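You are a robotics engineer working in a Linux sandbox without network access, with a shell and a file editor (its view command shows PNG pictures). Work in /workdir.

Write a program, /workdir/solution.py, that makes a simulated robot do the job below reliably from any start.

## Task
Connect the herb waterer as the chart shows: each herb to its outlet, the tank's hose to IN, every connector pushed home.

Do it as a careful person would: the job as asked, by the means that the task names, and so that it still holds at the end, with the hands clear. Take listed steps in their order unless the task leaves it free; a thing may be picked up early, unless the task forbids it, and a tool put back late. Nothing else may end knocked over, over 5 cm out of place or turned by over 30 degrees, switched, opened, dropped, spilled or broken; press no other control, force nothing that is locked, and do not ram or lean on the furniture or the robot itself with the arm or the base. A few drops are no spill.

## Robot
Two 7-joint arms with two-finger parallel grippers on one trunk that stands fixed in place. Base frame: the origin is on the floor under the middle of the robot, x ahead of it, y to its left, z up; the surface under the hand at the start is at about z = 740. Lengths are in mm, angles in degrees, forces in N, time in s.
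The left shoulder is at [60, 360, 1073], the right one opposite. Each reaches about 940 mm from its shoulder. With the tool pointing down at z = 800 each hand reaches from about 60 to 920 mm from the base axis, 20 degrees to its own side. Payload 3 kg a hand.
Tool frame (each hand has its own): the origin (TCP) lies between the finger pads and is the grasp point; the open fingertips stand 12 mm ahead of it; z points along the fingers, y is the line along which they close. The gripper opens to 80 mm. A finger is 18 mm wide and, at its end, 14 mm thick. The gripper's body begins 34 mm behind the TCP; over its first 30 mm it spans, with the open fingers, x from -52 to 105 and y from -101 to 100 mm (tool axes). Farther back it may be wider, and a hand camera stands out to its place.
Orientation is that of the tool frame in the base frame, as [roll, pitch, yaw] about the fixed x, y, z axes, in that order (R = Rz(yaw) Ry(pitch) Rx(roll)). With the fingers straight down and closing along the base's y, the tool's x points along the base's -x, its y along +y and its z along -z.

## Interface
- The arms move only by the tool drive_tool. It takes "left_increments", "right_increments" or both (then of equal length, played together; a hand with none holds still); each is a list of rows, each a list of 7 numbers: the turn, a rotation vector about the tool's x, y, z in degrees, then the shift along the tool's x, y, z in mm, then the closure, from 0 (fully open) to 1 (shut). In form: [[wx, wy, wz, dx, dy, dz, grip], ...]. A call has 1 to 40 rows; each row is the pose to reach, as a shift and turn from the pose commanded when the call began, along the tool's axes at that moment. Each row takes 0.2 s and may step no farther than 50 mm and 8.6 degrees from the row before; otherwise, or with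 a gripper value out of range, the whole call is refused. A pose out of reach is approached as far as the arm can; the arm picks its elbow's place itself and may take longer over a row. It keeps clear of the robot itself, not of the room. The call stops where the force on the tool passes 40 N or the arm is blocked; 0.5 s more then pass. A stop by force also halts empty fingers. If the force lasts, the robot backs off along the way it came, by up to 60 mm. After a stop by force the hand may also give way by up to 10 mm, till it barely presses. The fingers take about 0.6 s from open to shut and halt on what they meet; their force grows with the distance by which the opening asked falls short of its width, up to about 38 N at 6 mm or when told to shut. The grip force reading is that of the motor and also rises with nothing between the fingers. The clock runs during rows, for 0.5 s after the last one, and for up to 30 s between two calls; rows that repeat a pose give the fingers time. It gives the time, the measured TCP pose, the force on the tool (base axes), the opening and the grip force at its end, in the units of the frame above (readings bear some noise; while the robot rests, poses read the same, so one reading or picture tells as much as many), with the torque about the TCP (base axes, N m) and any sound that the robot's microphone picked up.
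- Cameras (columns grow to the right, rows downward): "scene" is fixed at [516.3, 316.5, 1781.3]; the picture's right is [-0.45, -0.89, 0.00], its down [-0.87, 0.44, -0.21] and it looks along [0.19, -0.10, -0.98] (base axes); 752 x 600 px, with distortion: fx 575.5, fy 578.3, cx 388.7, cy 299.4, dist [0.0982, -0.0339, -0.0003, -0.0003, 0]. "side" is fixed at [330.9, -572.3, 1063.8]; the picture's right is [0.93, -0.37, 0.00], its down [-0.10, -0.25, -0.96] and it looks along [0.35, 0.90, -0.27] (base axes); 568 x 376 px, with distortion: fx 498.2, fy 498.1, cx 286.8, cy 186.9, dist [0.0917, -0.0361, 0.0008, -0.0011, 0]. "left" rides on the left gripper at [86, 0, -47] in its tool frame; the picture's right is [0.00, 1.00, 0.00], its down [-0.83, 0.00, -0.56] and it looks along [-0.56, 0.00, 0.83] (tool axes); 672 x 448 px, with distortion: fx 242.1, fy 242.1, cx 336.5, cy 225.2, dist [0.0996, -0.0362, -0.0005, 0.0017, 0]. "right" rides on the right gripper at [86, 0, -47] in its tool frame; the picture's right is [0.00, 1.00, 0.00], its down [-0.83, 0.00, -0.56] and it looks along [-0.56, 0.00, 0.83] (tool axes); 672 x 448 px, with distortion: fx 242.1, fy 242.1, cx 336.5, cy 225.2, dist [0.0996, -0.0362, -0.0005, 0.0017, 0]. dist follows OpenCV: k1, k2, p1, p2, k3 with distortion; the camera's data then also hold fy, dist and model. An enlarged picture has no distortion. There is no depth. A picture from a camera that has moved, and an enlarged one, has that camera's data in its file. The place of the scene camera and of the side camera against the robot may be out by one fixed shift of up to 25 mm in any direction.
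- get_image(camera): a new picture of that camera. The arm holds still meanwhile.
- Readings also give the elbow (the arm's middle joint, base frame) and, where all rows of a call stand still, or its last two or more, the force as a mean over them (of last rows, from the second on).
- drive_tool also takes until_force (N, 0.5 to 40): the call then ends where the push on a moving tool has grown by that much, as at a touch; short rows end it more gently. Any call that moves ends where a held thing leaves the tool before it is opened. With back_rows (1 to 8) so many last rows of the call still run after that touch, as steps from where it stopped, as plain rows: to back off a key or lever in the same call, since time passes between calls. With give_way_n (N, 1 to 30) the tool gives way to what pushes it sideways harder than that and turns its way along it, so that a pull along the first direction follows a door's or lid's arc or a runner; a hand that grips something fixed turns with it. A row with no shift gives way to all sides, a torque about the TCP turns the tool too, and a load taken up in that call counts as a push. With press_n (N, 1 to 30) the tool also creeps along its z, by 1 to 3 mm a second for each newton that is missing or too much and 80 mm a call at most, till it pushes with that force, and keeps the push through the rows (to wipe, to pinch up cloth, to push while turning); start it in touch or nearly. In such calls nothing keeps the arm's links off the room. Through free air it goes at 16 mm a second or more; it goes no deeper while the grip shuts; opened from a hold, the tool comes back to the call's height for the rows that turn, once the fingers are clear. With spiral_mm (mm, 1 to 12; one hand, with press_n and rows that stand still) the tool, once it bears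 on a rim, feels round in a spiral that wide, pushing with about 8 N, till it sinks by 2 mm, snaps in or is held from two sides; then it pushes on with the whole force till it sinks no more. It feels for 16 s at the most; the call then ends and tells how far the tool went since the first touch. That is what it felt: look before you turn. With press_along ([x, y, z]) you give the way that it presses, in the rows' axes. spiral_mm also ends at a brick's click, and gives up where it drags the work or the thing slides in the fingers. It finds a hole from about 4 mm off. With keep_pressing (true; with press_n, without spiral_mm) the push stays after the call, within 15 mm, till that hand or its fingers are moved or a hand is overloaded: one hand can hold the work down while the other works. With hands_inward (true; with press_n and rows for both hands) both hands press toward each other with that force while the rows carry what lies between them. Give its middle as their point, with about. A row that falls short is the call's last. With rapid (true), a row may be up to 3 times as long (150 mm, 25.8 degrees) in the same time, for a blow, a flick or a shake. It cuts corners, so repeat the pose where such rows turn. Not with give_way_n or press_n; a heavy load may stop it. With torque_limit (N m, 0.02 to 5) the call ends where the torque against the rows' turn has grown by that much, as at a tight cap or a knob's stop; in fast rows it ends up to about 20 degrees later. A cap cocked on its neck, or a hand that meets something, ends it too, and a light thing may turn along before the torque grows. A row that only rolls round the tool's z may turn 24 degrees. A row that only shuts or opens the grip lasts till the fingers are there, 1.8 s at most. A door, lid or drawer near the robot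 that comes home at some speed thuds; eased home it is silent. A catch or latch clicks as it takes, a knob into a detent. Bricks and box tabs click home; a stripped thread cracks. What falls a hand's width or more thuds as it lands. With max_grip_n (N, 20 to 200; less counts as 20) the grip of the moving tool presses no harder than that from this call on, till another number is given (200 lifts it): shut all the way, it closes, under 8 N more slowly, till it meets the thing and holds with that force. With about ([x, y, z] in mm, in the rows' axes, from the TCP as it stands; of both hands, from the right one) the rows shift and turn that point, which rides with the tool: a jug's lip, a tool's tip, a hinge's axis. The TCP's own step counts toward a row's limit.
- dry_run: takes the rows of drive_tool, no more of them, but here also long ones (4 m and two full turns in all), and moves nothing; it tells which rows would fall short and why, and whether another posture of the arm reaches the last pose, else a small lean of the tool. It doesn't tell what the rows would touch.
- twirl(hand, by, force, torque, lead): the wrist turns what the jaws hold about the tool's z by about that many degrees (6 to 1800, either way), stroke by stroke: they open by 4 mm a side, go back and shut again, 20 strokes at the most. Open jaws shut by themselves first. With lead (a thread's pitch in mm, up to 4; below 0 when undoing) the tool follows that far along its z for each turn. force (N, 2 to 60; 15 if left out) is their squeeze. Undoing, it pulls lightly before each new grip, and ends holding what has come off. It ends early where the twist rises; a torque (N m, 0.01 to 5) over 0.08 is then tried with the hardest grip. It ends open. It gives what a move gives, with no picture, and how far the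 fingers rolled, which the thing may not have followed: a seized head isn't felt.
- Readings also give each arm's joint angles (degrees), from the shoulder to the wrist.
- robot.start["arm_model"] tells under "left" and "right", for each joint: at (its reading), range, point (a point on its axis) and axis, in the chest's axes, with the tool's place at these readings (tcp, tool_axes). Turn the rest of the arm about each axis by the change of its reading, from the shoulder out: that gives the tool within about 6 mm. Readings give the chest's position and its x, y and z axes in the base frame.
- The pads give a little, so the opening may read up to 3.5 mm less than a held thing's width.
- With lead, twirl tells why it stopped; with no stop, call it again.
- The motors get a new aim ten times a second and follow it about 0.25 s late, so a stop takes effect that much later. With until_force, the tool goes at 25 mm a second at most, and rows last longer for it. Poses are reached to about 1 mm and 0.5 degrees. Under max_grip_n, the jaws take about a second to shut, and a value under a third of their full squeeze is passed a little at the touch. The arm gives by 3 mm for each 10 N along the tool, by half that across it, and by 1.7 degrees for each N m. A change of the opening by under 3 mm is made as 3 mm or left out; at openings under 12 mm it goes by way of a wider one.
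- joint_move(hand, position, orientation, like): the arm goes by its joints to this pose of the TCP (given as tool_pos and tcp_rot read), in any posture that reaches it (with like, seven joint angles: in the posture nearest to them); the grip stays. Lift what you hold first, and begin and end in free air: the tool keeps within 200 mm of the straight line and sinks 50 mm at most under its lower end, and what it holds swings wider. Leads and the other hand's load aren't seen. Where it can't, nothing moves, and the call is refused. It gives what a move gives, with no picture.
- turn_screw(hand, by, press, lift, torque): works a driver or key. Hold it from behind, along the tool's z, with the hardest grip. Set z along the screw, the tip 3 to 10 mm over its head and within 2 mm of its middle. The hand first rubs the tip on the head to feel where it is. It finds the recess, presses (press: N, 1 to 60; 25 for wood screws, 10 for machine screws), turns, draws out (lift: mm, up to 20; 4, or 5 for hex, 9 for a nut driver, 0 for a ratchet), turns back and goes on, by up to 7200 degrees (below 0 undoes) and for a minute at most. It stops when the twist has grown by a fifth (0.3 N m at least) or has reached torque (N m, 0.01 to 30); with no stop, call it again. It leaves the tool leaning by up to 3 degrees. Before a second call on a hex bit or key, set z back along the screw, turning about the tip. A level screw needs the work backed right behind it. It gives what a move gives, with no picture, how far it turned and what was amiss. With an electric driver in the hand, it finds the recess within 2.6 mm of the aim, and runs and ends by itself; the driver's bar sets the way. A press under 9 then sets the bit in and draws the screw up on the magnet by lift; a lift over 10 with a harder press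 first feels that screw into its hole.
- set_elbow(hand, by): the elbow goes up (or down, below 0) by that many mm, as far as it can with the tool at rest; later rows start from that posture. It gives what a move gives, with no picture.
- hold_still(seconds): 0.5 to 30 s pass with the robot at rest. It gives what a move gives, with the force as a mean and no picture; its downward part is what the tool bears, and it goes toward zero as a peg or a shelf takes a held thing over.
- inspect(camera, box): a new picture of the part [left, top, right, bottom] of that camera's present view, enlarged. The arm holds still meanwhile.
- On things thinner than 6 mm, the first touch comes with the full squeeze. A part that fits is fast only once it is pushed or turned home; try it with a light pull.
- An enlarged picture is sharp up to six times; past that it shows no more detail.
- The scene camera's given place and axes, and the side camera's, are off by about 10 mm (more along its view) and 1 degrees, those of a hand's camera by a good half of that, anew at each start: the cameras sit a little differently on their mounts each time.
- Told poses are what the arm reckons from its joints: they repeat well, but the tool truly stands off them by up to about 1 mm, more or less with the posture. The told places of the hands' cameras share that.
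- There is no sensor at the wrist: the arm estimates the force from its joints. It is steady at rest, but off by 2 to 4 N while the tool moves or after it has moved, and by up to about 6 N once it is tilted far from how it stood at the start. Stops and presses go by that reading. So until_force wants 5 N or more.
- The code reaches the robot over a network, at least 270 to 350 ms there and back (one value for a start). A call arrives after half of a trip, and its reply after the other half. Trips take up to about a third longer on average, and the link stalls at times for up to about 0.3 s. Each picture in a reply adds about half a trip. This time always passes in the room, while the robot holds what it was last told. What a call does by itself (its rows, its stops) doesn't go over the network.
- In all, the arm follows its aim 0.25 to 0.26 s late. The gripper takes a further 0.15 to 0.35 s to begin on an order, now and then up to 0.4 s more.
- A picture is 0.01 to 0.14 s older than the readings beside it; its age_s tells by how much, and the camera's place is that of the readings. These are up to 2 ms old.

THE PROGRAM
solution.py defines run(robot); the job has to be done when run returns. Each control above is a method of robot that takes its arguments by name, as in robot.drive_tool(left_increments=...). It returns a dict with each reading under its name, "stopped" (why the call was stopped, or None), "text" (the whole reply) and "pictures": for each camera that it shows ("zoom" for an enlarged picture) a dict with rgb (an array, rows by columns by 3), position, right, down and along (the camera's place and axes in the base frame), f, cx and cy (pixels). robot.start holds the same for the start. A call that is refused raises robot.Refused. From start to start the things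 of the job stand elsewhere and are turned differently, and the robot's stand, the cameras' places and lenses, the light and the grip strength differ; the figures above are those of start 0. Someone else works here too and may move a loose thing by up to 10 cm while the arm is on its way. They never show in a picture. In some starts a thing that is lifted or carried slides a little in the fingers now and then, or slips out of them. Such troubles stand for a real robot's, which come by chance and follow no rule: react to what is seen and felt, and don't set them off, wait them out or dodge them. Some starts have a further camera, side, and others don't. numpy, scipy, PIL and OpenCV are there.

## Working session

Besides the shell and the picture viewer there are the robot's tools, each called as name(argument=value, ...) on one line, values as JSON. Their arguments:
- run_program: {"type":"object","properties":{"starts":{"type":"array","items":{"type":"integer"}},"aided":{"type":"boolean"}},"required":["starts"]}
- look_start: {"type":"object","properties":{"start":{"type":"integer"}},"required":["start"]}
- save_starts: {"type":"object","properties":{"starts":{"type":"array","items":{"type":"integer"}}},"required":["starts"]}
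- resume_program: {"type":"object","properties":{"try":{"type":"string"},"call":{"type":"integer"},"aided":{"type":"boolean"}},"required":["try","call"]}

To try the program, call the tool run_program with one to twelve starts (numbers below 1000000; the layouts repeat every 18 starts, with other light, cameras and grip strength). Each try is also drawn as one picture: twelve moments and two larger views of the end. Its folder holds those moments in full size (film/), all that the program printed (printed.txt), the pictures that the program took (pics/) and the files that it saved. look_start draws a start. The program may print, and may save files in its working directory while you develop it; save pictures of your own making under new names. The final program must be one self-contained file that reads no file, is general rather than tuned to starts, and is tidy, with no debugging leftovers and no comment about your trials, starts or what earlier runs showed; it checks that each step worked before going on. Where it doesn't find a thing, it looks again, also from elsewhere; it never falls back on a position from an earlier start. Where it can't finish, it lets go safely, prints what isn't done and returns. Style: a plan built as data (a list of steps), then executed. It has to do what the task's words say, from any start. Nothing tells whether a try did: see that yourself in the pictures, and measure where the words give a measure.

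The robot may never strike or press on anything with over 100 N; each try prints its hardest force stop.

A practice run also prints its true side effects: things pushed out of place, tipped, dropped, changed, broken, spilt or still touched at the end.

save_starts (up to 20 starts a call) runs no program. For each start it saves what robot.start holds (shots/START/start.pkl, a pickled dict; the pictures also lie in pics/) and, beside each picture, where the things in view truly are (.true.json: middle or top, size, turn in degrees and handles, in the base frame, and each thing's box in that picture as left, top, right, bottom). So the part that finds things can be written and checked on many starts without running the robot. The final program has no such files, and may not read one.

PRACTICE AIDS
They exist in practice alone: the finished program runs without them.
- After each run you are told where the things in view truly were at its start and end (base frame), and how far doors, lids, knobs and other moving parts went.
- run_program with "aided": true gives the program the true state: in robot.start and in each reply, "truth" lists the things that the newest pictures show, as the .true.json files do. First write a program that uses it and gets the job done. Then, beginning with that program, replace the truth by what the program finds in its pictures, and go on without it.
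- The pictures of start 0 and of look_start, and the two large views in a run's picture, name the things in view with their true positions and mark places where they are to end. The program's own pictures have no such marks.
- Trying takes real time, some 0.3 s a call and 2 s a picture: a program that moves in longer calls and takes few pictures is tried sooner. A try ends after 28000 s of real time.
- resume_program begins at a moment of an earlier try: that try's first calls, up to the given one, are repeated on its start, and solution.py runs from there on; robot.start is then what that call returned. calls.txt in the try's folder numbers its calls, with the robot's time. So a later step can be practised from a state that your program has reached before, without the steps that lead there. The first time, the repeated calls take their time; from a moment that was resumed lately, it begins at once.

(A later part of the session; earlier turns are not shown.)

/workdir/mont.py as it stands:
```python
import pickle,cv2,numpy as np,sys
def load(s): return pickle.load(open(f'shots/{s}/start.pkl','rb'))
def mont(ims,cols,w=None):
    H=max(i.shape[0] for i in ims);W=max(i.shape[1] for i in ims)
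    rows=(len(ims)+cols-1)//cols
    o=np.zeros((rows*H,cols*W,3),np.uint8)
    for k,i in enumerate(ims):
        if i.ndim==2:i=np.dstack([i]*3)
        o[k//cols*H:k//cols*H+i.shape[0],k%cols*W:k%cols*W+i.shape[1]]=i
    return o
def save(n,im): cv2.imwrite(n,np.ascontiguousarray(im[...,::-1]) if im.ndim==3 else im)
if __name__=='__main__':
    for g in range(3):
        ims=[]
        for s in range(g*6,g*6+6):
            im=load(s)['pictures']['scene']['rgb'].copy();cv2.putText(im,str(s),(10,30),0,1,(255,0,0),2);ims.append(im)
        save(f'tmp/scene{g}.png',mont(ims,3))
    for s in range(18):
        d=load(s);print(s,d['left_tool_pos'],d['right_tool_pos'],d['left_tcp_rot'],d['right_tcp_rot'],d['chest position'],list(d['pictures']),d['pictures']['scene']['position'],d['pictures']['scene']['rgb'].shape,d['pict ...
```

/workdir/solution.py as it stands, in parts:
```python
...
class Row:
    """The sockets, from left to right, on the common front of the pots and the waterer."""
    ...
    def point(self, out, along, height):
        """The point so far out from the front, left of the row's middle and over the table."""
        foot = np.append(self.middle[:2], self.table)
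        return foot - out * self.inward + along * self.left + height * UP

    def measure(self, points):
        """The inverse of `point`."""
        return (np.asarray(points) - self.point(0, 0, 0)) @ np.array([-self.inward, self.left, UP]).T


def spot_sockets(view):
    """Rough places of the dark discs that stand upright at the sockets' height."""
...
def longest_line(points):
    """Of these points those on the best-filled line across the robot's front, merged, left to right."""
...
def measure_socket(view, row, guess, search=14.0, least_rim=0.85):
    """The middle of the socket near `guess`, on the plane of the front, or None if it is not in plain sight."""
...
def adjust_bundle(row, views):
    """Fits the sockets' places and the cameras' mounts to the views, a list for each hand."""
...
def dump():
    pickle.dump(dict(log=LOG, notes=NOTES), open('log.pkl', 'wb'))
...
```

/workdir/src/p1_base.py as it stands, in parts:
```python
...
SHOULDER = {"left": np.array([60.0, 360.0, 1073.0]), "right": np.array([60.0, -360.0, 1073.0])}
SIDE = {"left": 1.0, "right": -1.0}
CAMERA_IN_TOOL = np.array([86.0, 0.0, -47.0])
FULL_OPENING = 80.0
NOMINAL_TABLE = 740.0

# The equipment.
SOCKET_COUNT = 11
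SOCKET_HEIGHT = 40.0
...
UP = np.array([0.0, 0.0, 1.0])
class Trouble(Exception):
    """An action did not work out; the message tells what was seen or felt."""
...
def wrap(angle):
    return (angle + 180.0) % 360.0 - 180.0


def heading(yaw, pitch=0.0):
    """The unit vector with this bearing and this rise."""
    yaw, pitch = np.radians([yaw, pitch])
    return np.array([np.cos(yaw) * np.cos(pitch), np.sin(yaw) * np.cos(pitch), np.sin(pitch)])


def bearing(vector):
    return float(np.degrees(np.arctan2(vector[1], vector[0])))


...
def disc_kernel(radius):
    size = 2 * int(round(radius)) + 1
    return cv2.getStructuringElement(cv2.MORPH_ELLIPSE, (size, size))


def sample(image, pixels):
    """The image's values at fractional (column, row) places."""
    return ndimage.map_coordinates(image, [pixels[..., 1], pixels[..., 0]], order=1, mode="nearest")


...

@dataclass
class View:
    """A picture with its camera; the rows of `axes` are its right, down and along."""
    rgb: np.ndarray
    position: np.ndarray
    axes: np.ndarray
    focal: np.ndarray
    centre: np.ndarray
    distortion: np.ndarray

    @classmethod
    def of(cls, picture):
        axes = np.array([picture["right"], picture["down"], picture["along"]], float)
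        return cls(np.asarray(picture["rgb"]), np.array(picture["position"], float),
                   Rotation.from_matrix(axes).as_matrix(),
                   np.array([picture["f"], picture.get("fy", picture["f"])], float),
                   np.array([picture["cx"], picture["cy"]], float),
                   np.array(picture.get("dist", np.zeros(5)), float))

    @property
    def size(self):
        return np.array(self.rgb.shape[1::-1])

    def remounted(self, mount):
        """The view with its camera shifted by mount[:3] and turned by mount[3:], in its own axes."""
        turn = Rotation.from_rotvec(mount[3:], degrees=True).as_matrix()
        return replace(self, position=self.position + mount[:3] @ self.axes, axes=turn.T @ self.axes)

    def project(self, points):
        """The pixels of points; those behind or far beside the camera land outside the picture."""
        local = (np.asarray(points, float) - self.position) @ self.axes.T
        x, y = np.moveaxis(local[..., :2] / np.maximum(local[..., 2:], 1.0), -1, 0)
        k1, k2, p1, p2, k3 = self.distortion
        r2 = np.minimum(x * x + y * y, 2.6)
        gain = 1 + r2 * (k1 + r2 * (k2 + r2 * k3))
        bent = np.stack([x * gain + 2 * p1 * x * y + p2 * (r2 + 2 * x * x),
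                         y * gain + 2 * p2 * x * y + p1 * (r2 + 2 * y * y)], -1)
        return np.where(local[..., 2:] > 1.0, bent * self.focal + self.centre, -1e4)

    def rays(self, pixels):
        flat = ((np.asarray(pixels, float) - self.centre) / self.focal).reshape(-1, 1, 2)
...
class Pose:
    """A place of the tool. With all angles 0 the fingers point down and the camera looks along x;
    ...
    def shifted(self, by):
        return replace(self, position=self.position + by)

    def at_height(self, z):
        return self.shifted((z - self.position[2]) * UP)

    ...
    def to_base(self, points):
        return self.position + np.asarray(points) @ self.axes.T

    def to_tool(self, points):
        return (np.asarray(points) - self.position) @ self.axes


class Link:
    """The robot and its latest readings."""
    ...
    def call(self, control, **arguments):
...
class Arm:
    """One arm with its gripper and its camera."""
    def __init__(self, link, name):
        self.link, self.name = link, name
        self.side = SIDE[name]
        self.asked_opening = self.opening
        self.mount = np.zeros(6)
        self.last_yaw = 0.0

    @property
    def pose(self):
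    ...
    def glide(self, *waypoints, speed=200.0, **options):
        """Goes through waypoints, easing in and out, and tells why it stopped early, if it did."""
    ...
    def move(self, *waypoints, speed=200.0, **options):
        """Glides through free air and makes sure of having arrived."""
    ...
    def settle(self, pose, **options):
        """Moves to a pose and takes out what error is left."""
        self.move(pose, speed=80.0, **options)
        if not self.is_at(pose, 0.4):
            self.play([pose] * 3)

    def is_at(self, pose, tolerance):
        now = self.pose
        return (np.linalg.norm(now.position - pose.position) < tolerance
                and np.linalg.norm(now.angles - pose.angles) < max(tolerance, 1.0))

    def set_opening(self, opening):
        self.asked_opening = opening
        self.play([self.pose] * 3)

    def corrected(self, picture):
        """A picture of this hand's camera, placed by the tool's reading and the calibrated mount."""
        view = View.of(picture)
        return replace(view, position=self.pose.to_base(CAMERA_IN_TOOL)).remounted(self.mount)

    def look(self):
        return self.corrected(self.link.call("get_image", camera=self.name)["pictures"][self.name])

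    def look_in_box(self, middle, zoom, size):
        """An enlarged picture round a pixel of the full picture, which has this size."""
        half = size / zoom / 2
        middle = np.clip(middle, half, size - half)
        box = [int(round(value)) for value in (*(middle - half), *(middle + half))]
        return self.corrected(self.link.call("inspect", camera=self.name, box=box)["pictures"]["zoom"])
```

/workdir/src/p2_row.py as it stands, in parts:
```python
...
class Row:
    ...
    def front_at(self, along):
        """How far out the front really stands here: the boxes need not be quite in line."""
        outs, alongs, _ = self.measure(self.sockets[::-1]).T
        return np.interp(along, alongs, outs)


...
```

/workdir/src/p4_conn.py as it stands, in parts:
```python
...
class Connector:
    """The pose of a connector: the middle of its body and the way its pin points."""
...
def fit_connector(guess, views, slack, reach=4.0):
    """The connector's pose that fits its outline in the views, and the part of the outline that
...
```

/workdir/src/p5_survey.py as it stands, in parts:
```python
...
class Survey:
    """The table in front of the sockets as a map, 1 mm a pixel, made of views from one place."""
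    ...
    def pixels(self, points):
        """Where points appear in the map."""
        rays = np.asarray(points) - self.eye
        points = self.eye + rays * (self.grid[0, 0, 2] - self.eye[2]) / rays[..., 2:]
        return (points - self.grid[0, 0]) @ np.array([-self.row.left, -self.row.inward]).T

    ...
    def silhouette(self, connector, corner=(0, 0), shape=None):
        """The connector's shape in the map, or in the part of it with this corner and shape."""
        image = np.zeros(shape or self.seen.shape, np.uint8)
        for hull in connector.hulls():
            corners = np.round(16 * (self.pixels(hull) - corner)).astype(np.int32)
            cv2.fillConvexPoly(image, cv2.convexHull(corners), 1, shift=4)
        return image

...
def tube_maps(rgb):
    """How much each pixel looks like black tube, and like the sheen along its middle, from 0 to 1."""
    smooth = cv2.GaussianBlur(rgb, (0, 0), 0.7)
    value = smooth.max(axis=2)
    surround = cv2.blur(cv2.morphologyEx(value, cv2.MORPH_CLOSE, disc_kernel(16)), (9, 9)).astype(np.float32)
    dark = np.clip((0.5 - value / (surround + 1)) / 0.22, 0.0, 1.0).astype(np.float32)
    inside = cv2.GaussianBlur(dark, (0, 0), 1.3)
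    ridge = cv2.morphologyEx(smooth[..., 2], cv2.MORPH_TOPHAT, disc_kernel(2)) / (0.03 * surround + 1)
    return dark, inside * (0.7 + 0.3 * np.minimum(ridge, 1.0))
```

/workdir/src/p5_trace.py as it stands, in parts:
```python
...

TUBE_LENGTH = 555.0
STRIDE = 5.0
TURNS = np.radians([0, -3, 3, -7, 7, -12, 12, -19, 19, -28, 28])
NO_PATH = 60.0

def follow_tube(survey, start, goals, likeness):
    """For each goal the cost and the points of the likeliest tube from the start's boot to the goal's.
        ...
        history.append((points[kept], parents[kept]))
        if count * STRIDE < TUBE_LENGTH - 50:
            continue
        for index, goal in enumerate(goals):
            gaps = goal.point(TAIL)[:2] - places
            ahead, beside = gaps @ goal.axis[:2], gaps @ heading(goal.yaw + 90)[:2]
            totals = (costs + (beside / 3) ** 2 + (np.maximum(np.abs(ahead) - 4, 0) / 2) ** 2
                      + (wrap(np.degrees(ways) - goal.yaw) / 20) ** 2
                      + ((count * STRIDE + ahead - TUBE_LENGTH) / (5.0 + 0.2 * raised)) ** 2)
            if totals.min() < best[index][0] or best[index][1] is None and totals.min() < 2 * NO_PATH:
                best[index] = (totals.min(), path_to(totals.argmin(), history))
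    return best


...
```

View /workdir/tmp/a.png

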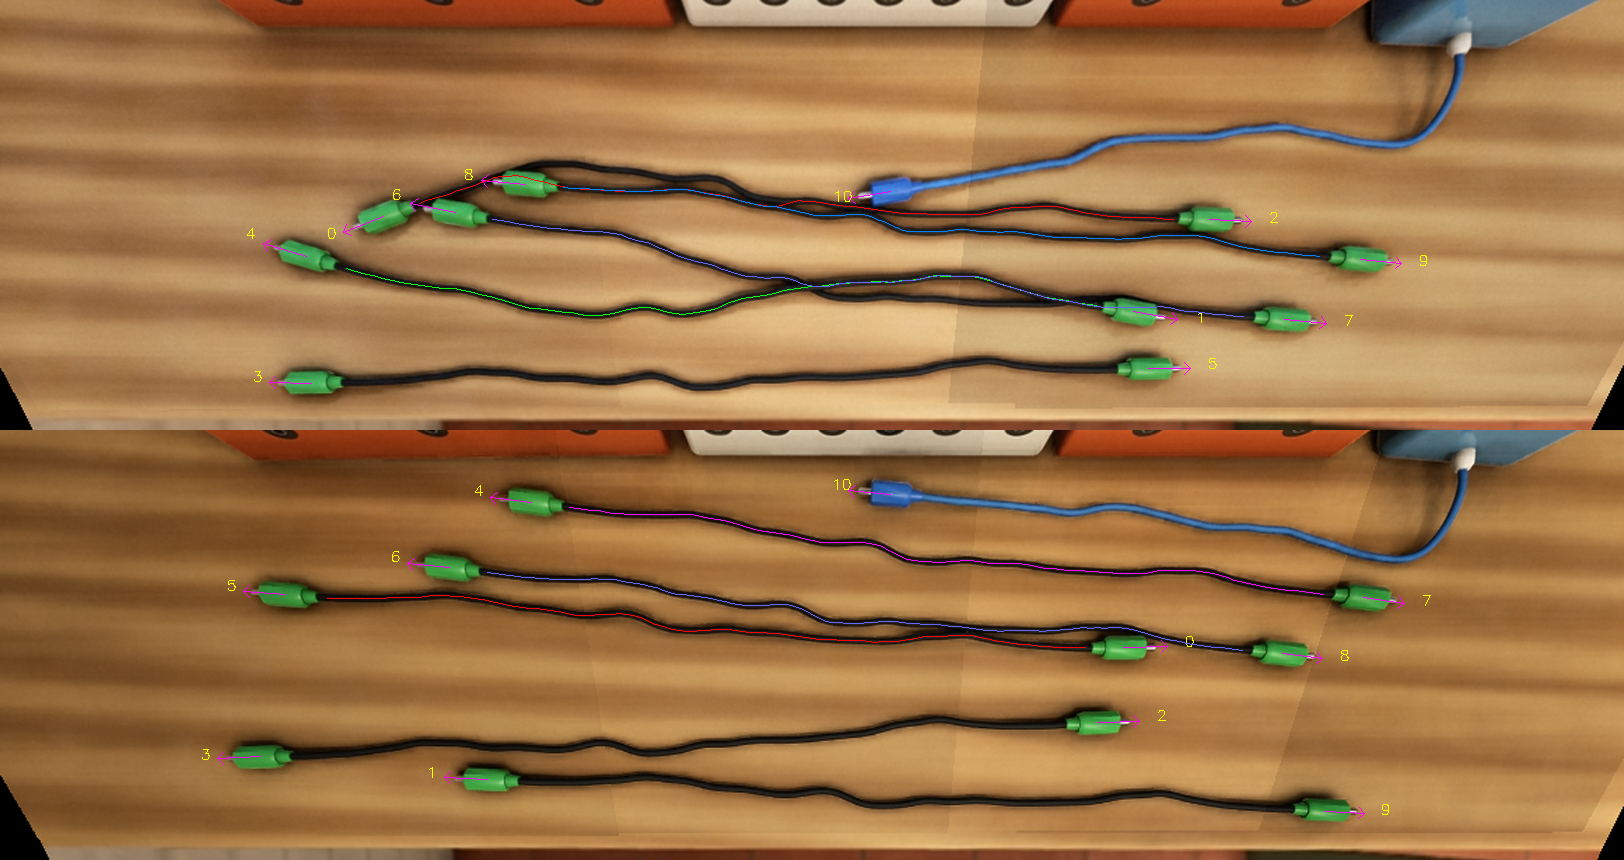

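```bash
cd /workdir; python - <<'EOF'
s=open('/workdir/src/p5_survey.py').read()
s=s.replace("inside = cv2.GaussianBlur(dark, (0, 0), 1.3)","inside = np.minimum(cv2.GaussianBlur(dark, (0, 0), 1.3) / 0.85, 1.0)").replace("(0.7 + 0.3 * np.minimum(ridge, 1.0))","(0.9 + 0.1 * np.minimum(ridge, 1.0))")
open('/workdir/src/p5_survey.py','w').write(s)
s=open('/workdir/src/p5_trace.py').read()
s=s.replace("TUBE_LENGTH = 555.0","TUBE_LENGTH = 554.0").replace("NO_PATH = 60.0","NO_PATH = 90.0").replace("[:1500]","[:700]")
s=s.replace("if totals.min() < best[index][0] or best[index][1] is None and totals.min() < 2 * NO_PATH:","if totals.min() < best[index][0]:")
s=s.replace("(5.0 + 0.2 * raised)","(4.0 + 0.2 * raised)")
s+='''

@dataclass
class Tube:
    """Two connectors that seem joined, how sure that is, and the tube's points from the first on."""
    ends: tuple
    sureness: float
    path: np.ndarray

    def other_end(self, end):
        return self.ends[self.ends[0] is end]

    def path_from(self, end):
        return self.path if end is self.ends[0] else self.path[::-1]


def pairings(indices):
    """All ways to pair an even number of indices."""
    if not indices:
        return [[]]
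    first, rest = indices[0], indices[1:]
    return [[(first, other)] + more for other in rest for more in pairings([k for k in rest if k != other])]


def recognise(earlier, present):
    """For each earlier connector the index of the present one that it is, and how sure that is."""
    def unlikeness(a, b):
        moved = np.linalg.norm(a.position - b.position) / 4 + abs(wrap(a.yaw - b.yaw)) / 12
        return 4.0 * np.log1p(moved ** 2)

    costs = np.array([[unlikeness(a, b) for b in present] + [40.0] * len(earlier) for a in earlier])
    rows, columns = linear_sum_assignment(costs)
    known = {}
    for index, match in zip(rows, columns):
        if match < len(present):
            barred = costs.copy()
            barred[index, match] = 1e3
            known[earlier[index]] = match, barred[linear_sum_assignment(barred)].sum() - costs[rows, columns].sum()
    return known


def find_tubes(survey, ends, earlier_tubes):
    """Pairs the ends by the tubes that are seen now, and by which of them were joined before."""
    likeness = survey.middles.copy()
    for connector in survey.connectors:
        likeness = np.maximum(likeness, np.float32(0.6) * cv2.dilate(survey.silhouette(connector), disc_kernel(2)))
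    count = len(ends) + len(ends) % 2
    costs, paths = np.full((count, count), NO_PATH), {}
    for a, start in enumerate(ends[:-1]):
        for b, (cost, path) in enumerate(follow_tube(survey, start, ends[a + 1:], likeness), a + 1):
            costs[a, b], paths[a, b] = cost, np.zeros((0, 3)) if path is None else path
    known = recognise([end for tube in earlier_tubes for end in tube.ends], ends) if earlier_tubes else {}
    for tube in earlier_tubes:
        if all(end in known for end in tube.ends):
            (a, sure_of_a), (b, sure_of_b) = sorted(known[end] for end in tube.ends)
            costs[a, b] -= min(tube.sureness, sure_of_a, sure_of_b, 30.0)
    ways = np.array(pairings(list(range(count))))
    totals = costs[ways[..., 0], ways[..., 1]].sum(axis=1)
    tubes = []
    for a, b in ways[totals.argmin()]:
        if b < len(ends):
            without = totals[~np.all(ways == (a, b), axis=2).any(axis=1)]
            tubes.append(Tube((ends[a], ends[b]), without.min(initial=totals.min() + NO_PATH) - totals.min(), paths[a, b]))
    return tubes
'''
open('/workdir/src/p5_trace.py','w').write(s)

s=open('/workdir/src/p1_base.py').read()
s=s.replace('''    def look_in_box(self, middle, zoom, size):
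        """An enlarged picture round a pixel of the full picture, which has this size."""
        half = size / zoom / 2
        middle = np.clip(middle, half, size - half)
''','''    def look_at(self, point, zoom):
        """An enlarged picture round a point."""
        turn = self.pose.axes @ self.first_pose.axes.T
        full = replace(self.first_view, position=self.pose.to_base(CAMERA_IN_TOOL), axes=self.first_view.axes @ turn.T)
        half = full.size / zoom / 2
        middle = np.clip(full.remounted(self.mount).project(point), half, full.size - half)
''')
s=s.replace('''        self.last_yaw = 0.0
''','''        self.last_yaw = 0.0
        self.first_pose, self.first_view = self.pose, View.of(link.readings["pictures"][name])
''')
s=s.replace('''    def corrected(self, picture):''','''    def shift(self, steps, **options):
        """Shifts the tool from where it was last told to be, which under load is not where it is."""
        axes, closure = self.pose.axes, np.clip(1 - self.asked_opening / FULL_OPENING, 0, 1)
        rows = [[0.0, 0.0, 0.0, *map(float, step @ axes), float(closure)] for step in steps]
        return self.link.call("drive_tool", **{f"{self.name}_increments": rows}, **options)["stopped"]

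    def posture_for(self, pose):
        """The pose with its yaw in the wrist's range, or None if this arm does not reach it."""
        wrist = pose.to_base([0.0, 0.0, -WRIST_LENGTH]) - SHOULDER[self.name]
        turn = wrap(self.side * (pose.yaw - bearing(wrist)) + 45)
        if abs(turn) > WRIST_RANGE or not REACH[0] < np.linalg.norm(wrist[:2]) < REACH[1]:
            return None
        return replace(pose, yaw=bearing(wrist) + self.side * (turn - 45))

    def corrected(self, picture):''')
s=s.replace('''FULL_OPENING = 80.0
''','''FULL_OPENING = 80.0
WRIST_LENGTH = 207.0
WRIST_RANGE = 152.0
REACH = (250.0, 765.0)
''')
open('/workdir/src/p1_base.py','w').write(s)
EOF
cat > src/p6_skills.py <<'EOF'


# ------------------------------------------------------------------ skills

GRIP_TILT = 20.0
GRIP_BACK = 5.0
DEEP_RISE, HIGH_RISE = 7.8, 12.8
GRIP_OPENING = 25.0
FINGER_WIDTH, FINGER_THICKNESS = 18.0, 14.0
CARRY_HEIGHT, CARRY_OUT = 80.0, 135.0
BOX_HEIGHT, TANK_HEIGHT, TANK_OUT = 81.0, 120.0, 16.0
HOME_DEPTH = 17.5

# The places on the hand that come nearest to things, in the tool's frame: body, motor and camera.
HAND_POINTS = np.array(
    [(x, y, z) for y in np.linspace(-101, 101, 21) for x, z in ((-13, -34), (13, -34), (-18, -42), (18, -42))]
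    + [(x, y, z) for y in (-25, 0, 25) for x, z in ((-52, -43), (-52, -81), (94, -45), (111, -66))], float)


def grip_pose(connector, rise):
    return Pose(connector.point(-GRIP_BACK) + rise * UP, connector.yaw, GRIP_TILT)


def finger_prints(pose, opening):
    """Points that cover the places where the two fingertips come down."""
    across = opening / 2 + np.linspace(-0.5, FINGER_THICKNESS + 0.5, 8)
    return pose.to_base([(x, side * y, 12.0) for x in np.linspace(-0.55, 0.55, 10) * FINGER_WIDTH
                         for y in across for side in (-1, 1)])


def gap_to(connector, points):
    """How far points are from a connector, seen from above."""
    offsets = (points - connector.position)[:, :2]
    along, across = offsets @ heading(connector.yaw)[:2], np.abs(offsets @ heading(connector.yaw + 90)[:2])
    return min(np.hypot(np.maximum(np.maximum(first - along, along - last), 0), np.maximum(across - half, 0)).min()
               for first, last, half in ((-FRONT, FRONT, HALF_WIDTH), (TAIL, FRONT + PIN_LENGTH, 3.0)))


@dataclass
class Grip:
    """How an arm is to take a connector."""
    arm: Arm
    connector: Connector
    rise: float


class Worker:
    """The robot, what it knows of the equipment, and its skills."""

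    def __init__(self, robot):
        link = Link(robot)
        self.arms = [Arm(link, name) for name in SIDE]
        self.active = None
        self.row = None
        self.normals = None
        self.plugged = {}
        self.tubes = []

    # Getting about.

    def park(self, arm):
        rest = Pose(np.array([350.0, arm.side * 430.0, 1080.0]))
        if not arm.is_at(rest, 5.0):
            arm.move(arm.pose.at_height(max(arm.pose.position[2], 930.0)), rest)

    def use(self, arm):
        """Clears the way for an arm by parking the other."""
        for other in self.arms:
            if other is not arm:
                self.park(other)
        self.active = arm
        return arm

    def fly(self, arm, pose):
        """Takes an empty hand to a pose, high over everything on the way."""
        safe = self.row.table + 170.0
        arm.move(*(each.at_height(max(each.position[2], safe)) for each in (self.use(arm).pose, pose)), pose)

    def hand_is_clear(self, pose, margin=6.0):
        """Whether the hand keeps off the boxes, the tank and the plugged connectors."""
        out, along, height = self.row.measure(pose.to_base(HAND_POINTS)).T
        out, height = out - self.row.front_at(along) - margin, height - margin
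        alongs = self.row.measure(self.row.sockets)[:, 1]
        hits = (out < 0) & (height < BOX_HEIGHT) & (along < alongs[0] + 55 + margin)
        hits |= (out < TANK_OUT) & (height < TANK_HEIGHT) & (along < alongs[-1] - 60 + margin)
        for socket in self.plugged:
            hits |= (out < 40) & (height < SOCKET_HEIGHT + HALF_WIDTH) & (np.abs(along - alongs[socket]) < 8 + margin)
        return not hits.any()

    # Finding things.

    def find_sockets(self):
        """Finds the row of sockets and calibrates both hand cameras on it."""
        left = self.use(self.arms[0])
        line = []
        for x, y, z in ((400, 130, 1050), (330, 60, 1080), (450, 200, 1020), (330, 200, 1050)):
            pose = Pose(np.array([x, y, z], float), 0.0, 10.0)
            left.move(pose)
            views = [left.look_at(np.array([x + 250, y + aside, NOMINAL_TABLE + 40]), 2) for aside in (-300, 0, 300)]
            line = longest_line([point for view in views for point in spot_sockets(view)])
            if len(line) == SOCKET_COUNT:
                break
        else:
            raise Trouble(f"{len(line)} sockets are in sight, not {SOCKET_COUNT}")
        row, views = Row(line), {}
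        for arm, middle, far in zip(self.arms, (60, -190), (230, -110)):
            self.use(arm)
            views[arm.name] = []
            for out, along, height, yaw, tilt, roll in (
                    (130, 0, 170, 0, -20, 0), (140, 0, 150, 0, 0, 0), (130, -120 * arm.side, 130, 35 * arm.side, 10, 0),
                    (130, 0, 140, 0, 10, 25), (130, 0, 140, 0, 10, -25), (100, 0, 100, 0, 20, 0),
                    (130, 120 * arm.side, 130, -35 * arm.side, 10, 0), (120, far, 130, 0, 10, 0)):
                arm.move(Pose(row.point(out, middle + along, height), row.yaw + yaw, tilt, roll))
                views[arm.name].append(arm.look())
        self.row, mounts = adjust_bundle(row, views)
        for arm in self.arms:
            arm.mount = mounts[arm.name]

    def read_chart(self):
        """The sockets that the chart joins; they also tell which sockets share a box."""
        row, arm = self.row, self.arms[0]
        for out, along, height in ((150, 0, 340), (180, 40, 290), (130, -30, 370)):
            self.fly(arm, Pose(row.point(out, along, height), row.yaw, 42.0))
            chart = arm.look_at(row.point(-180, 0, 170), 2)
            labels = [arm.look_at(row.point(0, aside, 60), 2.5) for aside in (250, -30, -270)]
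            try:
                pairs, inlet = read_chart(chart, labels, row)
            except Trouble:
                continue
            is_pot = np.isin(np.arange(SOCKET_COUNT), [pot for pot, _ in pairs])
            boxes = np.split(row.sockets, np.flatnonzero(np.diff(is_pot)) + 1)
            self.normals = [Row(box).yaw if len(box) > 1 else row.yaw for box in boxes for _ in box]
            return pairs, inlet
        raise Trouble("the chart could not be read")

    def survey(self, open_ends=()):
        """Maps the table and pairs the loose green connectors and these plugged ones."""
        row, arm = self.row, self.active
        pose = Pose(row.point(175, -10, 430), row.yaw, -8.0)
        arm = arm if arm.posture_for(pose) else self.arms[arm is self.arms[0]]
        self.fly(arm, pose)
        if arm.opening < FULL_OPENING - 5:
            arm.set_opening(FULL_OPENING)
        views = [arm.look()] + [arm.look_at(row.point(140, along, 0), 2.8) for along in (-400, -135, 135, 400)]
        survey = Survey(views, row, self.plugged.values())
        ends = [*open_ends, *(each for each in survey.connectors if each.colour == "green")][:12]
        self.tubes = find_tubes(survey, ends, self.tubes) if len(ends) > 1 else []
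        return survey

    # Choosing how.

    def home_of(self, socket, colour):
        """A connector as it sits in a socket."""
        yaw = self.normals[socket]
        return Connector(colour, self.row.sockets[socket] - HOME_DEPTH * heading(yaw), yaw)

    def grips_for(self, connector, survey):
        """The ways to take a connector as it lies, the best first."""
        grips = []
        for rise in (DEEP_RISE, HIGH_RISE):
            pose = grip_pose(connector, rise)
            prints = finger_prints(pose, GRIP_OPENING)
            between = finger_prints(pose, 2 * HALF_WIDTH + 5)
            if (not self.hand_is_clear(pose)
                    or any(gap_to(other, prints) < 1.0 for other in survey.connectors if other is not connector)
                    or rise == DEEP_RISE and np.sum(sample(survey.dark, survey.pixels([prints, between])) > 0.8) > 2):
                continue
            grips += [Grip(arm, connector, rise) for arm in self.arms if arm.posture_for(pose)]
        return grips

    def direct_grip(self, connector, socket, survey):
        """The best grip by a hand that also reaches the socket, or None."""
        target = grip_pose(self.home_of(socket, connector.colour), DEEP_RISE)
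        grips = [grip for grip in self.grips_for(connector, survey) if grip.arm.posture_for(target)]
        middle = (target.position + connector.position) / 2
        return min(grips, default=None, key=lambda grip: (grip.rise, np.linalg.norm(middle - SHOULDER[grip.arm.name])))

    # Handling.

    def take(self, grip):
        """Looks closely at a connector, grips it and lifts it; gives its pose in the tool's frame."""
        arm, connector = grip.arm, grip.connector
        pose = arm.posture_for(grip_pose(connector, grip.rise))
        arm.asked_opening = GRIP_OPENING
        self.fly(arm, pose.shifted(90 * UP))
        views = [arm.look_at(connector.position, 3)]
        arm.move(pose.shifted(30 * UP))
        views.append(arm.look_at(connector.position, 2.5))
        connector, agreeing = fit_connector(connector, views, [4, 4, 2, 8, 6, 10], 5.0)
        note("close", vars(connector), agreeing)
        if agreeing < 0.45:
            raise Trouble("the connector is not where it was seen")
        aim = grip_pose(connector, grip.rise)
        pose = replace(aim, yaw=pose.yaw + wrap(aim.yaw - pose.yaw))
        arm.settle(pose.shifted(18 * UP))
        stopped = arm.glide(pose, speed=30.0, until_force=14.0)
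        if stopped and arm.pose.position[2] > pose.position[2] + 2.0:
            raise Trouble("the fingers came down on something beside the connector")
        arm.set_opening(0.0)
        note("gripped", arm)
        self.check_grip(arm)
        held = self.in_hand(arm, connector)
        arm.move(arm.pose.at_height(self.row.table + CARRY_HEIGHT), speed=80.0)
        self.check_grip(arm)
        return held

    @staticmethod
    def check_grip(arm):
        if not 12.0 < arm.opening < 16.5:
            raise Trouble(f"the {arm.name} fingers are {arm.opening:.1f} mm apart, which is not a connector's width")

    @staticmethod
    def in_hand(arm, connector):
        return Held(connector.colour, arm.pose.to_tool(connector.position) * [1, 0, 1], connector.pitch - arm.pose.tilt)

    def carry(self, arm, pose):
        """Takes a lifted connector to a pose, keeping the hand's body away from the boxes."""
        start, goal = self.row.measure([arm.pose.position, pose.position])
        lead = np.clip(goal[1] - start[1], -50, 50)
        arm.move(replace(arm.pose, position=self.row.point(max(start[0], CARRY_OUT), start[1] + lead, CARRY_HEIGHT)),
                 replace(pose, position=self.row.point(max(goal[0], CARRY_OUT), goal[1], CARRY_HEIGHT)),
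                 pose.at_height(self.row.table + CARRY_HEIGHT), pose, speed=120.0)
        self.check_grip(arm)

    def insert(self, arm, held, socket):
        """Brings a held connector to a socket, pushes it home and lets go."""
        home = self.home_of(socket, held.colour)
        self.carry(arm, held.pose_for(home).shifted(-30 * home.axis + 26 * UP))
        guess = held.connector(arm.pose)
        connector, agreeing = fit_connector(guess, [arm.look_at(guess.position, 3)], [1, 0.5, 2, 1.5, 6, 1])
        note("held", connector.position - guess.position, wrap(connector.yaw - guess.yaw), connector.pitch, guess.pitch, agreeing)
        if agreeing < 0.45 or abs(connector.pitch) > 14:
            raise Trouble("the connector has slipped in the fingers")
        held = self.in_hand(arm, connector)
        pose = held.pose_for(home)
        view = arm.look()
        note("sockets", [(k, np.round(self.row.measure(p) - self.row.measure(s), 1)[1:]) for k, s in enumerate(self.row.sockets)
                         for p in [measure_socket(view, self.row, s, 5, 0.7)] if p is not None and k not in self.plugged])
        arm.move(pose.shifted(-14 * home.axis + 20 * UP), pose.shifted(-12 * home.axis), speed=60.0)
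        arm.settle(pose.shifted(-10 * home.axis))
        trace = []
        for _ in range(12):
            arm.shift([0.7 * home.axis, 1.4 * home.axis, 2 * home.axis, 2 * home.axis])
            trace.append((round((arm.pose.position - pose.position) @ home.axis, 1), round(-arm.force @ home.axis, 1)))
            if trace[-1][1] > 26:
                break
        note("push", [(float(a), float(b)) for a, b in trace], arm.force)
        arm.shift([-trace[-1][1] / 3.3 * home.axis * part for part in (0.3, 0.6, 1, 1)])
        note("unloaded", arm)
        arm.set_opening(GRIP_OPENING - 2)
        arm.move(arm.pose.shifted(25 * UP - 3 * home.axis), speed=50.0)
        views = [arm.look_at(home.position, 3)]
        arm.move(arm.pose.shifted(60 * UP), speed=100.0)
        views.append(arm.look_at(home.position, 3))
        seated, agreeing = fit_connector(home, views, [4, 1, 1, 3, 4, 20])
        note("seated", self.row.measure(seated.position) - self.row.measure(self.row.sockets[socket]), wrap(seated.yaw - home.yaw), seated.pitch, agreeing)
        if agreeing < 0.4:
            raise Trouble("the connector does not sit in its socket")
        self.plugged[socket] = home
        return home

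    def let_go(self, arm):
        """Puts down whatever a hand may hold and raises it."""
        if 2.0 < arm.opening < 22.0 and arm.asked_opening == 0.0:
            out, along, height = self.row.measure(arm.pose.position)
            if height > 30:
                arm.glide(replace(arm.pose, position=self.row.point(max(out, CARRY_OUT), along, height)), speed=80.0)
                arm.glide(arm.pose.at_height(self.row.table + 24), speed=60.0, until_force=14.0)
        arm.set_opening(GRIP_OPENING)
        arm.glide(arm.pose.at_height(max(arm.pose.position[2], self.row.table + 120)), speed=80.0)

    def rake(self, connector, path, survey):
        """Draws a connector that lies too near the boxes for the hand out toward the robot."""
        row = self.row
        out = row.measure(connector.position)[0]
        places = [(connector.point(-6), HALF_WIDTH, 19.5)] + [(point, TUBE_RADIUS, 15.8) for point in path[1:30]]
        for place, half, height in places:
            for tilt in (22.0, 26.0):
                start = Pose(place + (half + 8) * row.inward, row.yaw, tilt).at_height(row.table + height)
                prints = finger_prints(start, 0.0)
                arms = [arm for arm in self.arms if arm.posture_for(start)]
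                if arms and self.hand_is_clear(start, 3.0) and all(gap_to(each, prints) > 0.5 for each in survey.connectors):
                    arm = min(arms, key=lambda arm: np.linalg.norm(place - SHOULDER[arm.name]))
                    arm.asked_opening = 0.0
                    self.fly(arm, start.shifted(35 * UP))
                    note("rake", row.measure(start.position), arm.name)
                    arm.glide(start, speed=30.0, until_force=14.0)
                    stroke = np.clip(140 - out, 35, 80) + 5
                    arm.glide(arm.pose.shifted(-stroke * row.inward), speed=50.0)
                    arm.move(arm.pose.shifted(3 * row.inward + 50 * UP), speed=80.0)
                    return
        raise Trouble("there is no room for the fingers behind the connector")

    def relay(self, grip, socket, survey, anchor):
        """Lays a connector down in a free place from which a hand can take it to its socket."""
        row, old = self.row, grip.connector
        busy = survey.dark > 0.7
        for other in survey.connectors:
            busy |= (survey.silhouette(other) > 0) & (other is not old)
        room = cv2.distanceTransform((~busy).astype(np.uint8), cv2.DIST_L2, 3)
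        target = grip_pose(self.home_of(socket, old.colour), DEEP_RISE)
        best = (np.inf, None)
        for out in range(125, 226, 10):
            for along in range(-400, 401, 15):
                for turn in (-90, -45, 0, 45, 90):
                    new = Connector(old.colour, row.point(out, along, HALF_WIDTH), row.yaw + turn)
                    pose = grip_pose(new, DEEP_RISE)
                    if (np.linalg.norm(new.position - anchor) < 500 and grip.arm.posture_for(pose)
                            and any(arm.posture_for(pose.shifted(aside * row.left)) and arm.posture_for(target)
                                    for arm in self.arms for aside in [arm.side * -25])):
                        free = sample(room, survey.pixels([new.point(along) for along in (-20, -10, 0, 10, 20)])).min()
                        cost = (np.linalg.norm(new.position - old.position) / 20 + abs(wrap(new.yaw - old.yaw)) / 20
                                - min(free, 32))
                        best = min(best, (cost, new), key=lambda entry: entry[0])
        if best[1] is None:
            raise Trouble("there is no place to pass the connector from hand to hand")
        new = best[1]
        note("relay", row.measure(new.position), new.yaw, best[0])
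        held = self.take(grip)
        pose = grip.arm.posture_for(held.pose_for(new))
        self.carry(grip.arm, pose.shifted(20 * UP))
        grip.arm.glide(pose.shifted(1.0 * UP), speed=30.0, until_force=14.0)
        self.let_go(grip.arm)
        return new


@dataclass
class Held:
    """A connector between the fingers: its middle in the tool's frame, and its pitch less the hand's tilt."""
    colour: str
    position: np.ndarray
    lean: float

    def connector(self, pose):
        return Connector(self.colour, pose.to_base(self.position), pose.yaw, pose.tilt + self.lean, pose.roll)

    def pose_for(self, connector):
        """The hand's pose that puts it there, as nearly as the hand's camera and motor allow."""
        pose = Pose(np.zeros(3), connector.yaw, float(np.clip(connector.pitch - self.lean, 8.0, 25.0)))
        return pose.shifted(connector.point(FRONT + PIN_LENGTH) - self.connector(pose).point(FRONT + PIN_LENGTH))
EOF
cat > src/p7_plan.py <<'EOF'


# -------------------------------------------------------------------- plan

ATTEMPTS = 8


@dataclass
class Step:
    """One connection: the sockets that the ends of one tube, or the hose's one end, go into."""
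    name: str
    colour: str
    sockets: tuple


def make_plan(row, pairs, inlet):
    """The hose comes first; then the tubes, the short spans before those that will lie over them."""
    pots = sorted(pot for pot, _ in pairs)
    outlets = sorted(outlet for _, outlet in pairs)
    plan = [Step("the tank's hose to IN", "blue", (inlet,))]
    for pot, outlet in sorted(pairs, key=lambda pair: np.linalg.norm(row.sockets[pair[0]] - row.sockets[pair[1]])):
        plan.append(Step(f"pot {pots.index(pot) + 1} to outlet {outlets.index(outlet) + 1} (from the left)",
                         "green", tuple(sorted((pot, outlet)))))
    return plan


def effort(worker, survey, connector, socket):
    """How much work it is to get a connector into a socket, as a length."""
    way = abs(worker.row.measure(connector.position)[1] - worker.row.measure(worker.row.sockets[socket])[1])
    if worker.direct_grip(connector, socket, survey):
        return way
    return way + (80.0 if worker.grips_for(connector, survey) else 150.0)


def choose_first_end(worker, survey, step, later_steps):
    """The end of a loose tube to begin a step with, and its socket."""
    def left_to_right(tube):
        return sorted(tube.ends, key=lambda end: -end.position @ worker.row.left)

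    def spread(tube, sockets):
        return sum(((end.position - worker.row.sockets[socket]) @ worker.row.left) ** 2 / 400
                   for end, socket in zip(left_to_right(tube), sockets))

    tubes = worker.tubes
    if not tubes:
        raise Trouble("no loose tube is in sight")
    costs = np.array([[spread(tube, each.sockets) for tube in tubes] for each in [step, *later_steps][:len(tubes)]])
    costs[0] += [sum(effort(worker, survey, end, socket) for end, socket in zip(left_to_right(tube), step.sockets))
                 - 15 * min(tube.sureness, 20) for tube in tubes]
    tube = tubes[linear_sum_assignment(costs)[1][0]]

    def drag(choice):
        end, socket = choice
        stretch = np.linalg.norm(worker.row.sockets[socket] - tube.other_end(end).position)
        return 3 * max(stretch - 500, 0) + effort(worker, survey, end, socket)

    return min(zip(left_to_right(tube), step.sockets), key=drag)


def next_move(worker, step, later_steps):
    """Surveys the table and picks the connector and the socket that a step goes on with."""
    done = [worker.plugged[socket] for socket in step.sockets if socket in worker.plugged]
    empty = [socket for socket in step.sockets if socket not in worker.plugged]
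    survey = worker.survey(done)
    if step.colour == "blue":
        choices = [each for each in survey.connectors if each.colour == "blue"]
    elif done:
        choices = [tube.other_end(done[0]) for tube in worker.tubes if done[0] in tube.ends]
    else:
        return survey, *choose_first_end(worker, survey, step, later_steps)
    if not choices:
        raise Trouble("the connector is not in sight")
    return survey, choices[0], empty[0]


def advance(worker, step, later_steps):
    """Does the next thing that a step needs: plugs a connector in, or moves it to where it can be."""
    survey, connector, socket = next_move(worker, step, later_steps)
    tube = next((tube for tube in worker.tubes if connector in tube.ends), None)
    note("move", step.name, socket, worker.row.measure(connector.position), round(connector.yaw), [round(t.sureness) for t in worker.tubes], len(survey.connectors))
    grip, grips = worker.direct_grip(connector, socket, survey), worker.grips_for(connector, survey)
    if grip:
        note("grip", grip.arm.name, grip.rise)
        moved = worker.insert(grip.arm, worker.take(grip), socket)
    elif grips:
        moved = worker.relay(grips[0], socket, survey, tube.other_end(connector).position if tube else worker.row.sockets[-1])
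    else:
        path = tube.path_from(connector) if tube else [connector.point(TAIL - 5.0 * k) for k in range(20)]
        return worker.rake(connector, path, survey)
    if tube:
        tube.ends = tuple(moved if end is connector else end for end in tube.ends)


def execute(worker, plan):
    for index, step in enumerate(plan):
        for _ in range(ATTEMPTS * len(step.sockets)):
            try:
                advance(worker, step, plan[index + 1:])
            except Trouble as trouble:
                print(f"{step.name}: {trouble}")
                worker.let_go(worker.active)
            if all(socket in worker.plugged for socket in step.sockets):
                worker.tubes = [tube for tube in worker.tubes if not set(tube.ends) & set(worker.plugged.values())]
                break
        else:
            raise Trouble(f"{step.name} did not work")


def run(robot):
    worker = Worker(robot)
    try:
        worker.find_sockets()
        pairs, inlet = worker.read_chart()
        plan = make_plan(worker.row, pairs, inlet)
        execute(worker, plan)
        print("All connections are made.")
    except Trouble as trouble:
        print(f"Not done: {trouble}")
    for arm in worker.arms:
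        worker.park(arm)
EOF
cat > src/dev_tail.py <<'EOF'

# ---- development only
import pickle, time, traceback, sys
np.set_printoptions(precision=1, suppress=True, linewidth=220)
LOG, NOTES, EVENTS, W = [], {}, [], [None]
_corrected = Arm.corrected
def _logged(self, picture):
    view = _corrected(self, picture)
    f = sys._getframe(2)
    while f.f_code.co_name.startswith('<'): f = f.f_back
    w = W[0]
    LOG.append(dict(hand=self.name, tag=f.f_code.co_name, view={k: v for k, v in vars(view).items() if k != 'rgb'},
                    pose=vars(self.pose), opening=self.opening, clock=self.link.readings.get('clock'), truth=self.link.readings.get('truth'),
                    calls=CALLS[0], plugged={k: c.colour for k, c in w.plugged.items()}))
    return view
Arm.corrected = _logged
CALLS = [0]
_call = Link.call
def _counted(self, control, **a):
    CALLS[0] += 1
    return _call(self, control, **a)
Link.call = _counted
def _fmt(x):
    if isinstance(x, Arm):
        return f"{x.name} {W[0].row.measure(x.pose.position)} {x.pose.angles} F{x.force} o{x.opening}"
    if isinstance(x, dict): return ' '.join(_fmt(v) for v in x.values())
    if isinstance(x, float): return f"{x:.2f}"
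    return str(x)
def note(*a):
    line = f"[{CALLS[0]} p{len(LOG)} t{W[0].arms[0].link.readings['clock']:.0f}] " + ' '.join(_fmt(x) for x in a)
    EVENTS.append(line)
_print = print
def print(*a):
    note('PRINT', *a); _print(*a)
_init = Worker.__init__
def _winit(self, robot):
    W[0] = self; _init(self, robot)
Worker.__init__ = _winit
_run = run
def run(robot):
    try:
        _run(robot)
    except Exception:
        print(traceback.format_exc())
    finally:
        w = W[0]
        if w.row is not None: NOTES.update(sockets=w.row.sockets, mounts={a.name: a.mount for a in w.arms}, normals=w.normals)
        pickle.dump(dict(log=LOG, notes=NOTES), open('log.pkl', 'wb'))
        open('events.txt', 'w').write('\n'.join(EVENTS) + '\n')
EOF
cat > build.sh <<'EOF'
cd /workdir; cat src/p*.py src/dev_tail.py > solution.py; python -c "import ast;ast.parse(open('solution.py').read())"; python -m pyflakes solution.py 2>/dev/null
EOF
sh build.sh; echo "def note(*a): pass" >> dev.py; wc -l solution.py
```

```text
1374 solution.py
```

run_program(starts=[0], aided=true)

```text
start 0: the program ran to its end; ended at 257 s after 129 calls; force stops 0; side effects: none; picture: runs/009_start0/film.png
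truly, at the start (base frame, mm): black tube middle [531.0, 295.0, 743.0]; green connector middle [526.0, 592.0, 748.0], turned 169.0 degrees; green connector middle [536.0, -2.0, 748.0], turned 177.0 degrees; black tube middle [590.0, 303.0, 745.0]; green connector middle [615.0, 595.0, 748.0], turned -1.0 degrees; green connector middle [576.0, 9.0, 748.0], turned -158.0 degrees; black tube middle [601.0, 196.0, 743.0]; green connector middle [662.0, 485.0, 748.0], turned 122.0 degrees; green connector middle [571.0, -98.0, 748.0], turned 154.0 degrees; black tube middle [641.0, 144.0, 743.0]; green connector middle [668.0, 439.0, 748.0], turned 160.0 degrees; green connector middle [614.0, -152.0, 748.0], turned 170.0 degrees; black tube middle [673.0, 249.0, 743.0]; green connector middle [707.0, 544.0, 748.0], turned 153.0 degrees; green connector middle [642.0, -46.0, 748.0], turned 163.0 degrees; blue hose middle [717.0, -43.0, 745.0]
truly, at the end (base frame, mm): black tube middle [531.0, 295.0, 743.0]; green connector middle [526.0, 592.0, 748.0], turned 169.0 degrees; green connector middle [536.0, -2.0, 748.0], turned 177.0 degrees; black tube middle [590.0, 303.0, 745.0]; green connector middle [615.0, 595.0, 748.0], turned 164.0 degrees; green connector middle [576.0, 9.0, 748.0], turned -131.0 degrees; black tube middle [601.0, 196.0, 743.0]; green connector middle [662.0, 486.0, 748.0], turned 161.0 degrees; green connector middle [570.0, -98.0, 748.0], turned 174.0 degrees; black tube middle [632.0, 146.0, 743.0]; green connector middle [669.0, 440.0, 748.0], turned 167.0 degrees; green connector middle [613.0, -151.0, 748.0], turned 177.0 degrees; black tube middle [659.0, 251.0, 743.0]; green connector middle [707.0, 542.0, 748.0], turned 172.0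 degrees; green connector middle [643.0, -42.0, 748.0], turned -179.0 degrees; blue hose middle [576.0, -149.0, 734.0]
the tank's hose to IN: the connector is not in sight
the tank's hose to IN: the connector is not in sight
the tank's hose to IN: the connector is not in sight
the tank's hose to IN: the connector is not in sight
the tank's hose to IN: the connector is not in sight
the tank's hose to IN: the connector is not in sight
Not done: the tank's hose to IN did not work
```

```bash
cd /workdir; cat runs/009_start0/events.txt | cut -c1-330; wc -l src/*.py; ls runs/009_start0
```

```text
[50 p28 t79] move the tank's hose to IN 8 [ 54.8 -53.2   7.5] 87 [90, 90, 90, 90, 90] 11
[51 p28 t93] rake [ 39.6 -59.2  19.5] left
[61 p33 t106] move the tank's hose to IN 8 [135.1 -56.3   7.5] 98 [90, 90, 90, 90, 90] 11
[61 p33 t106] relay [ 225.  -400.     7.5] 45.02 -10.78
[66 p35 t128] close blue [645.  182.6 745.9] 99.46 12.95 14.11 0.78
[69 p35 t134] gripped right [134.5 -58.8  19.5] [99.5 20.1  0.4] F[-2.4 -1.   5.4] o14.2
[81 p40 t154] PRINT the tank's hose to IN: the connector is not in sight
[90 p45 t170] PRINT the tank's hose to IN: the connector is not in sight
[99 p50 t188] PRINT the tank's hose to IN: the connector is not in sight
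[108 p55 t204] PRINT the tank's hose to IN: the connector is not in sight
[117 p60 t222] PRINT the tank's hose to IN: the connector is not in sight
[126 p65 t239] PRINT the tank's hose to IN: the connector is not in sight
[128 p65 t254] PRINT Not done: the tank's hose to IN did not work
   21 src/dev_head.py
   49 src/dev_tail.py
  319 src/p1_base.py
  134 src/p2_row.py
   94 src/p3_chart.py
  110 src/p4_conn.py
   89 src/p5_survey.py
  119 src/p5_trace.py
  340 src/p6_skills.py
  120 src/p7_plan.py
 1395 total
calls.txt
events.txt
film
film.png
log.pkl
pics
printed.txt
solution.py
```

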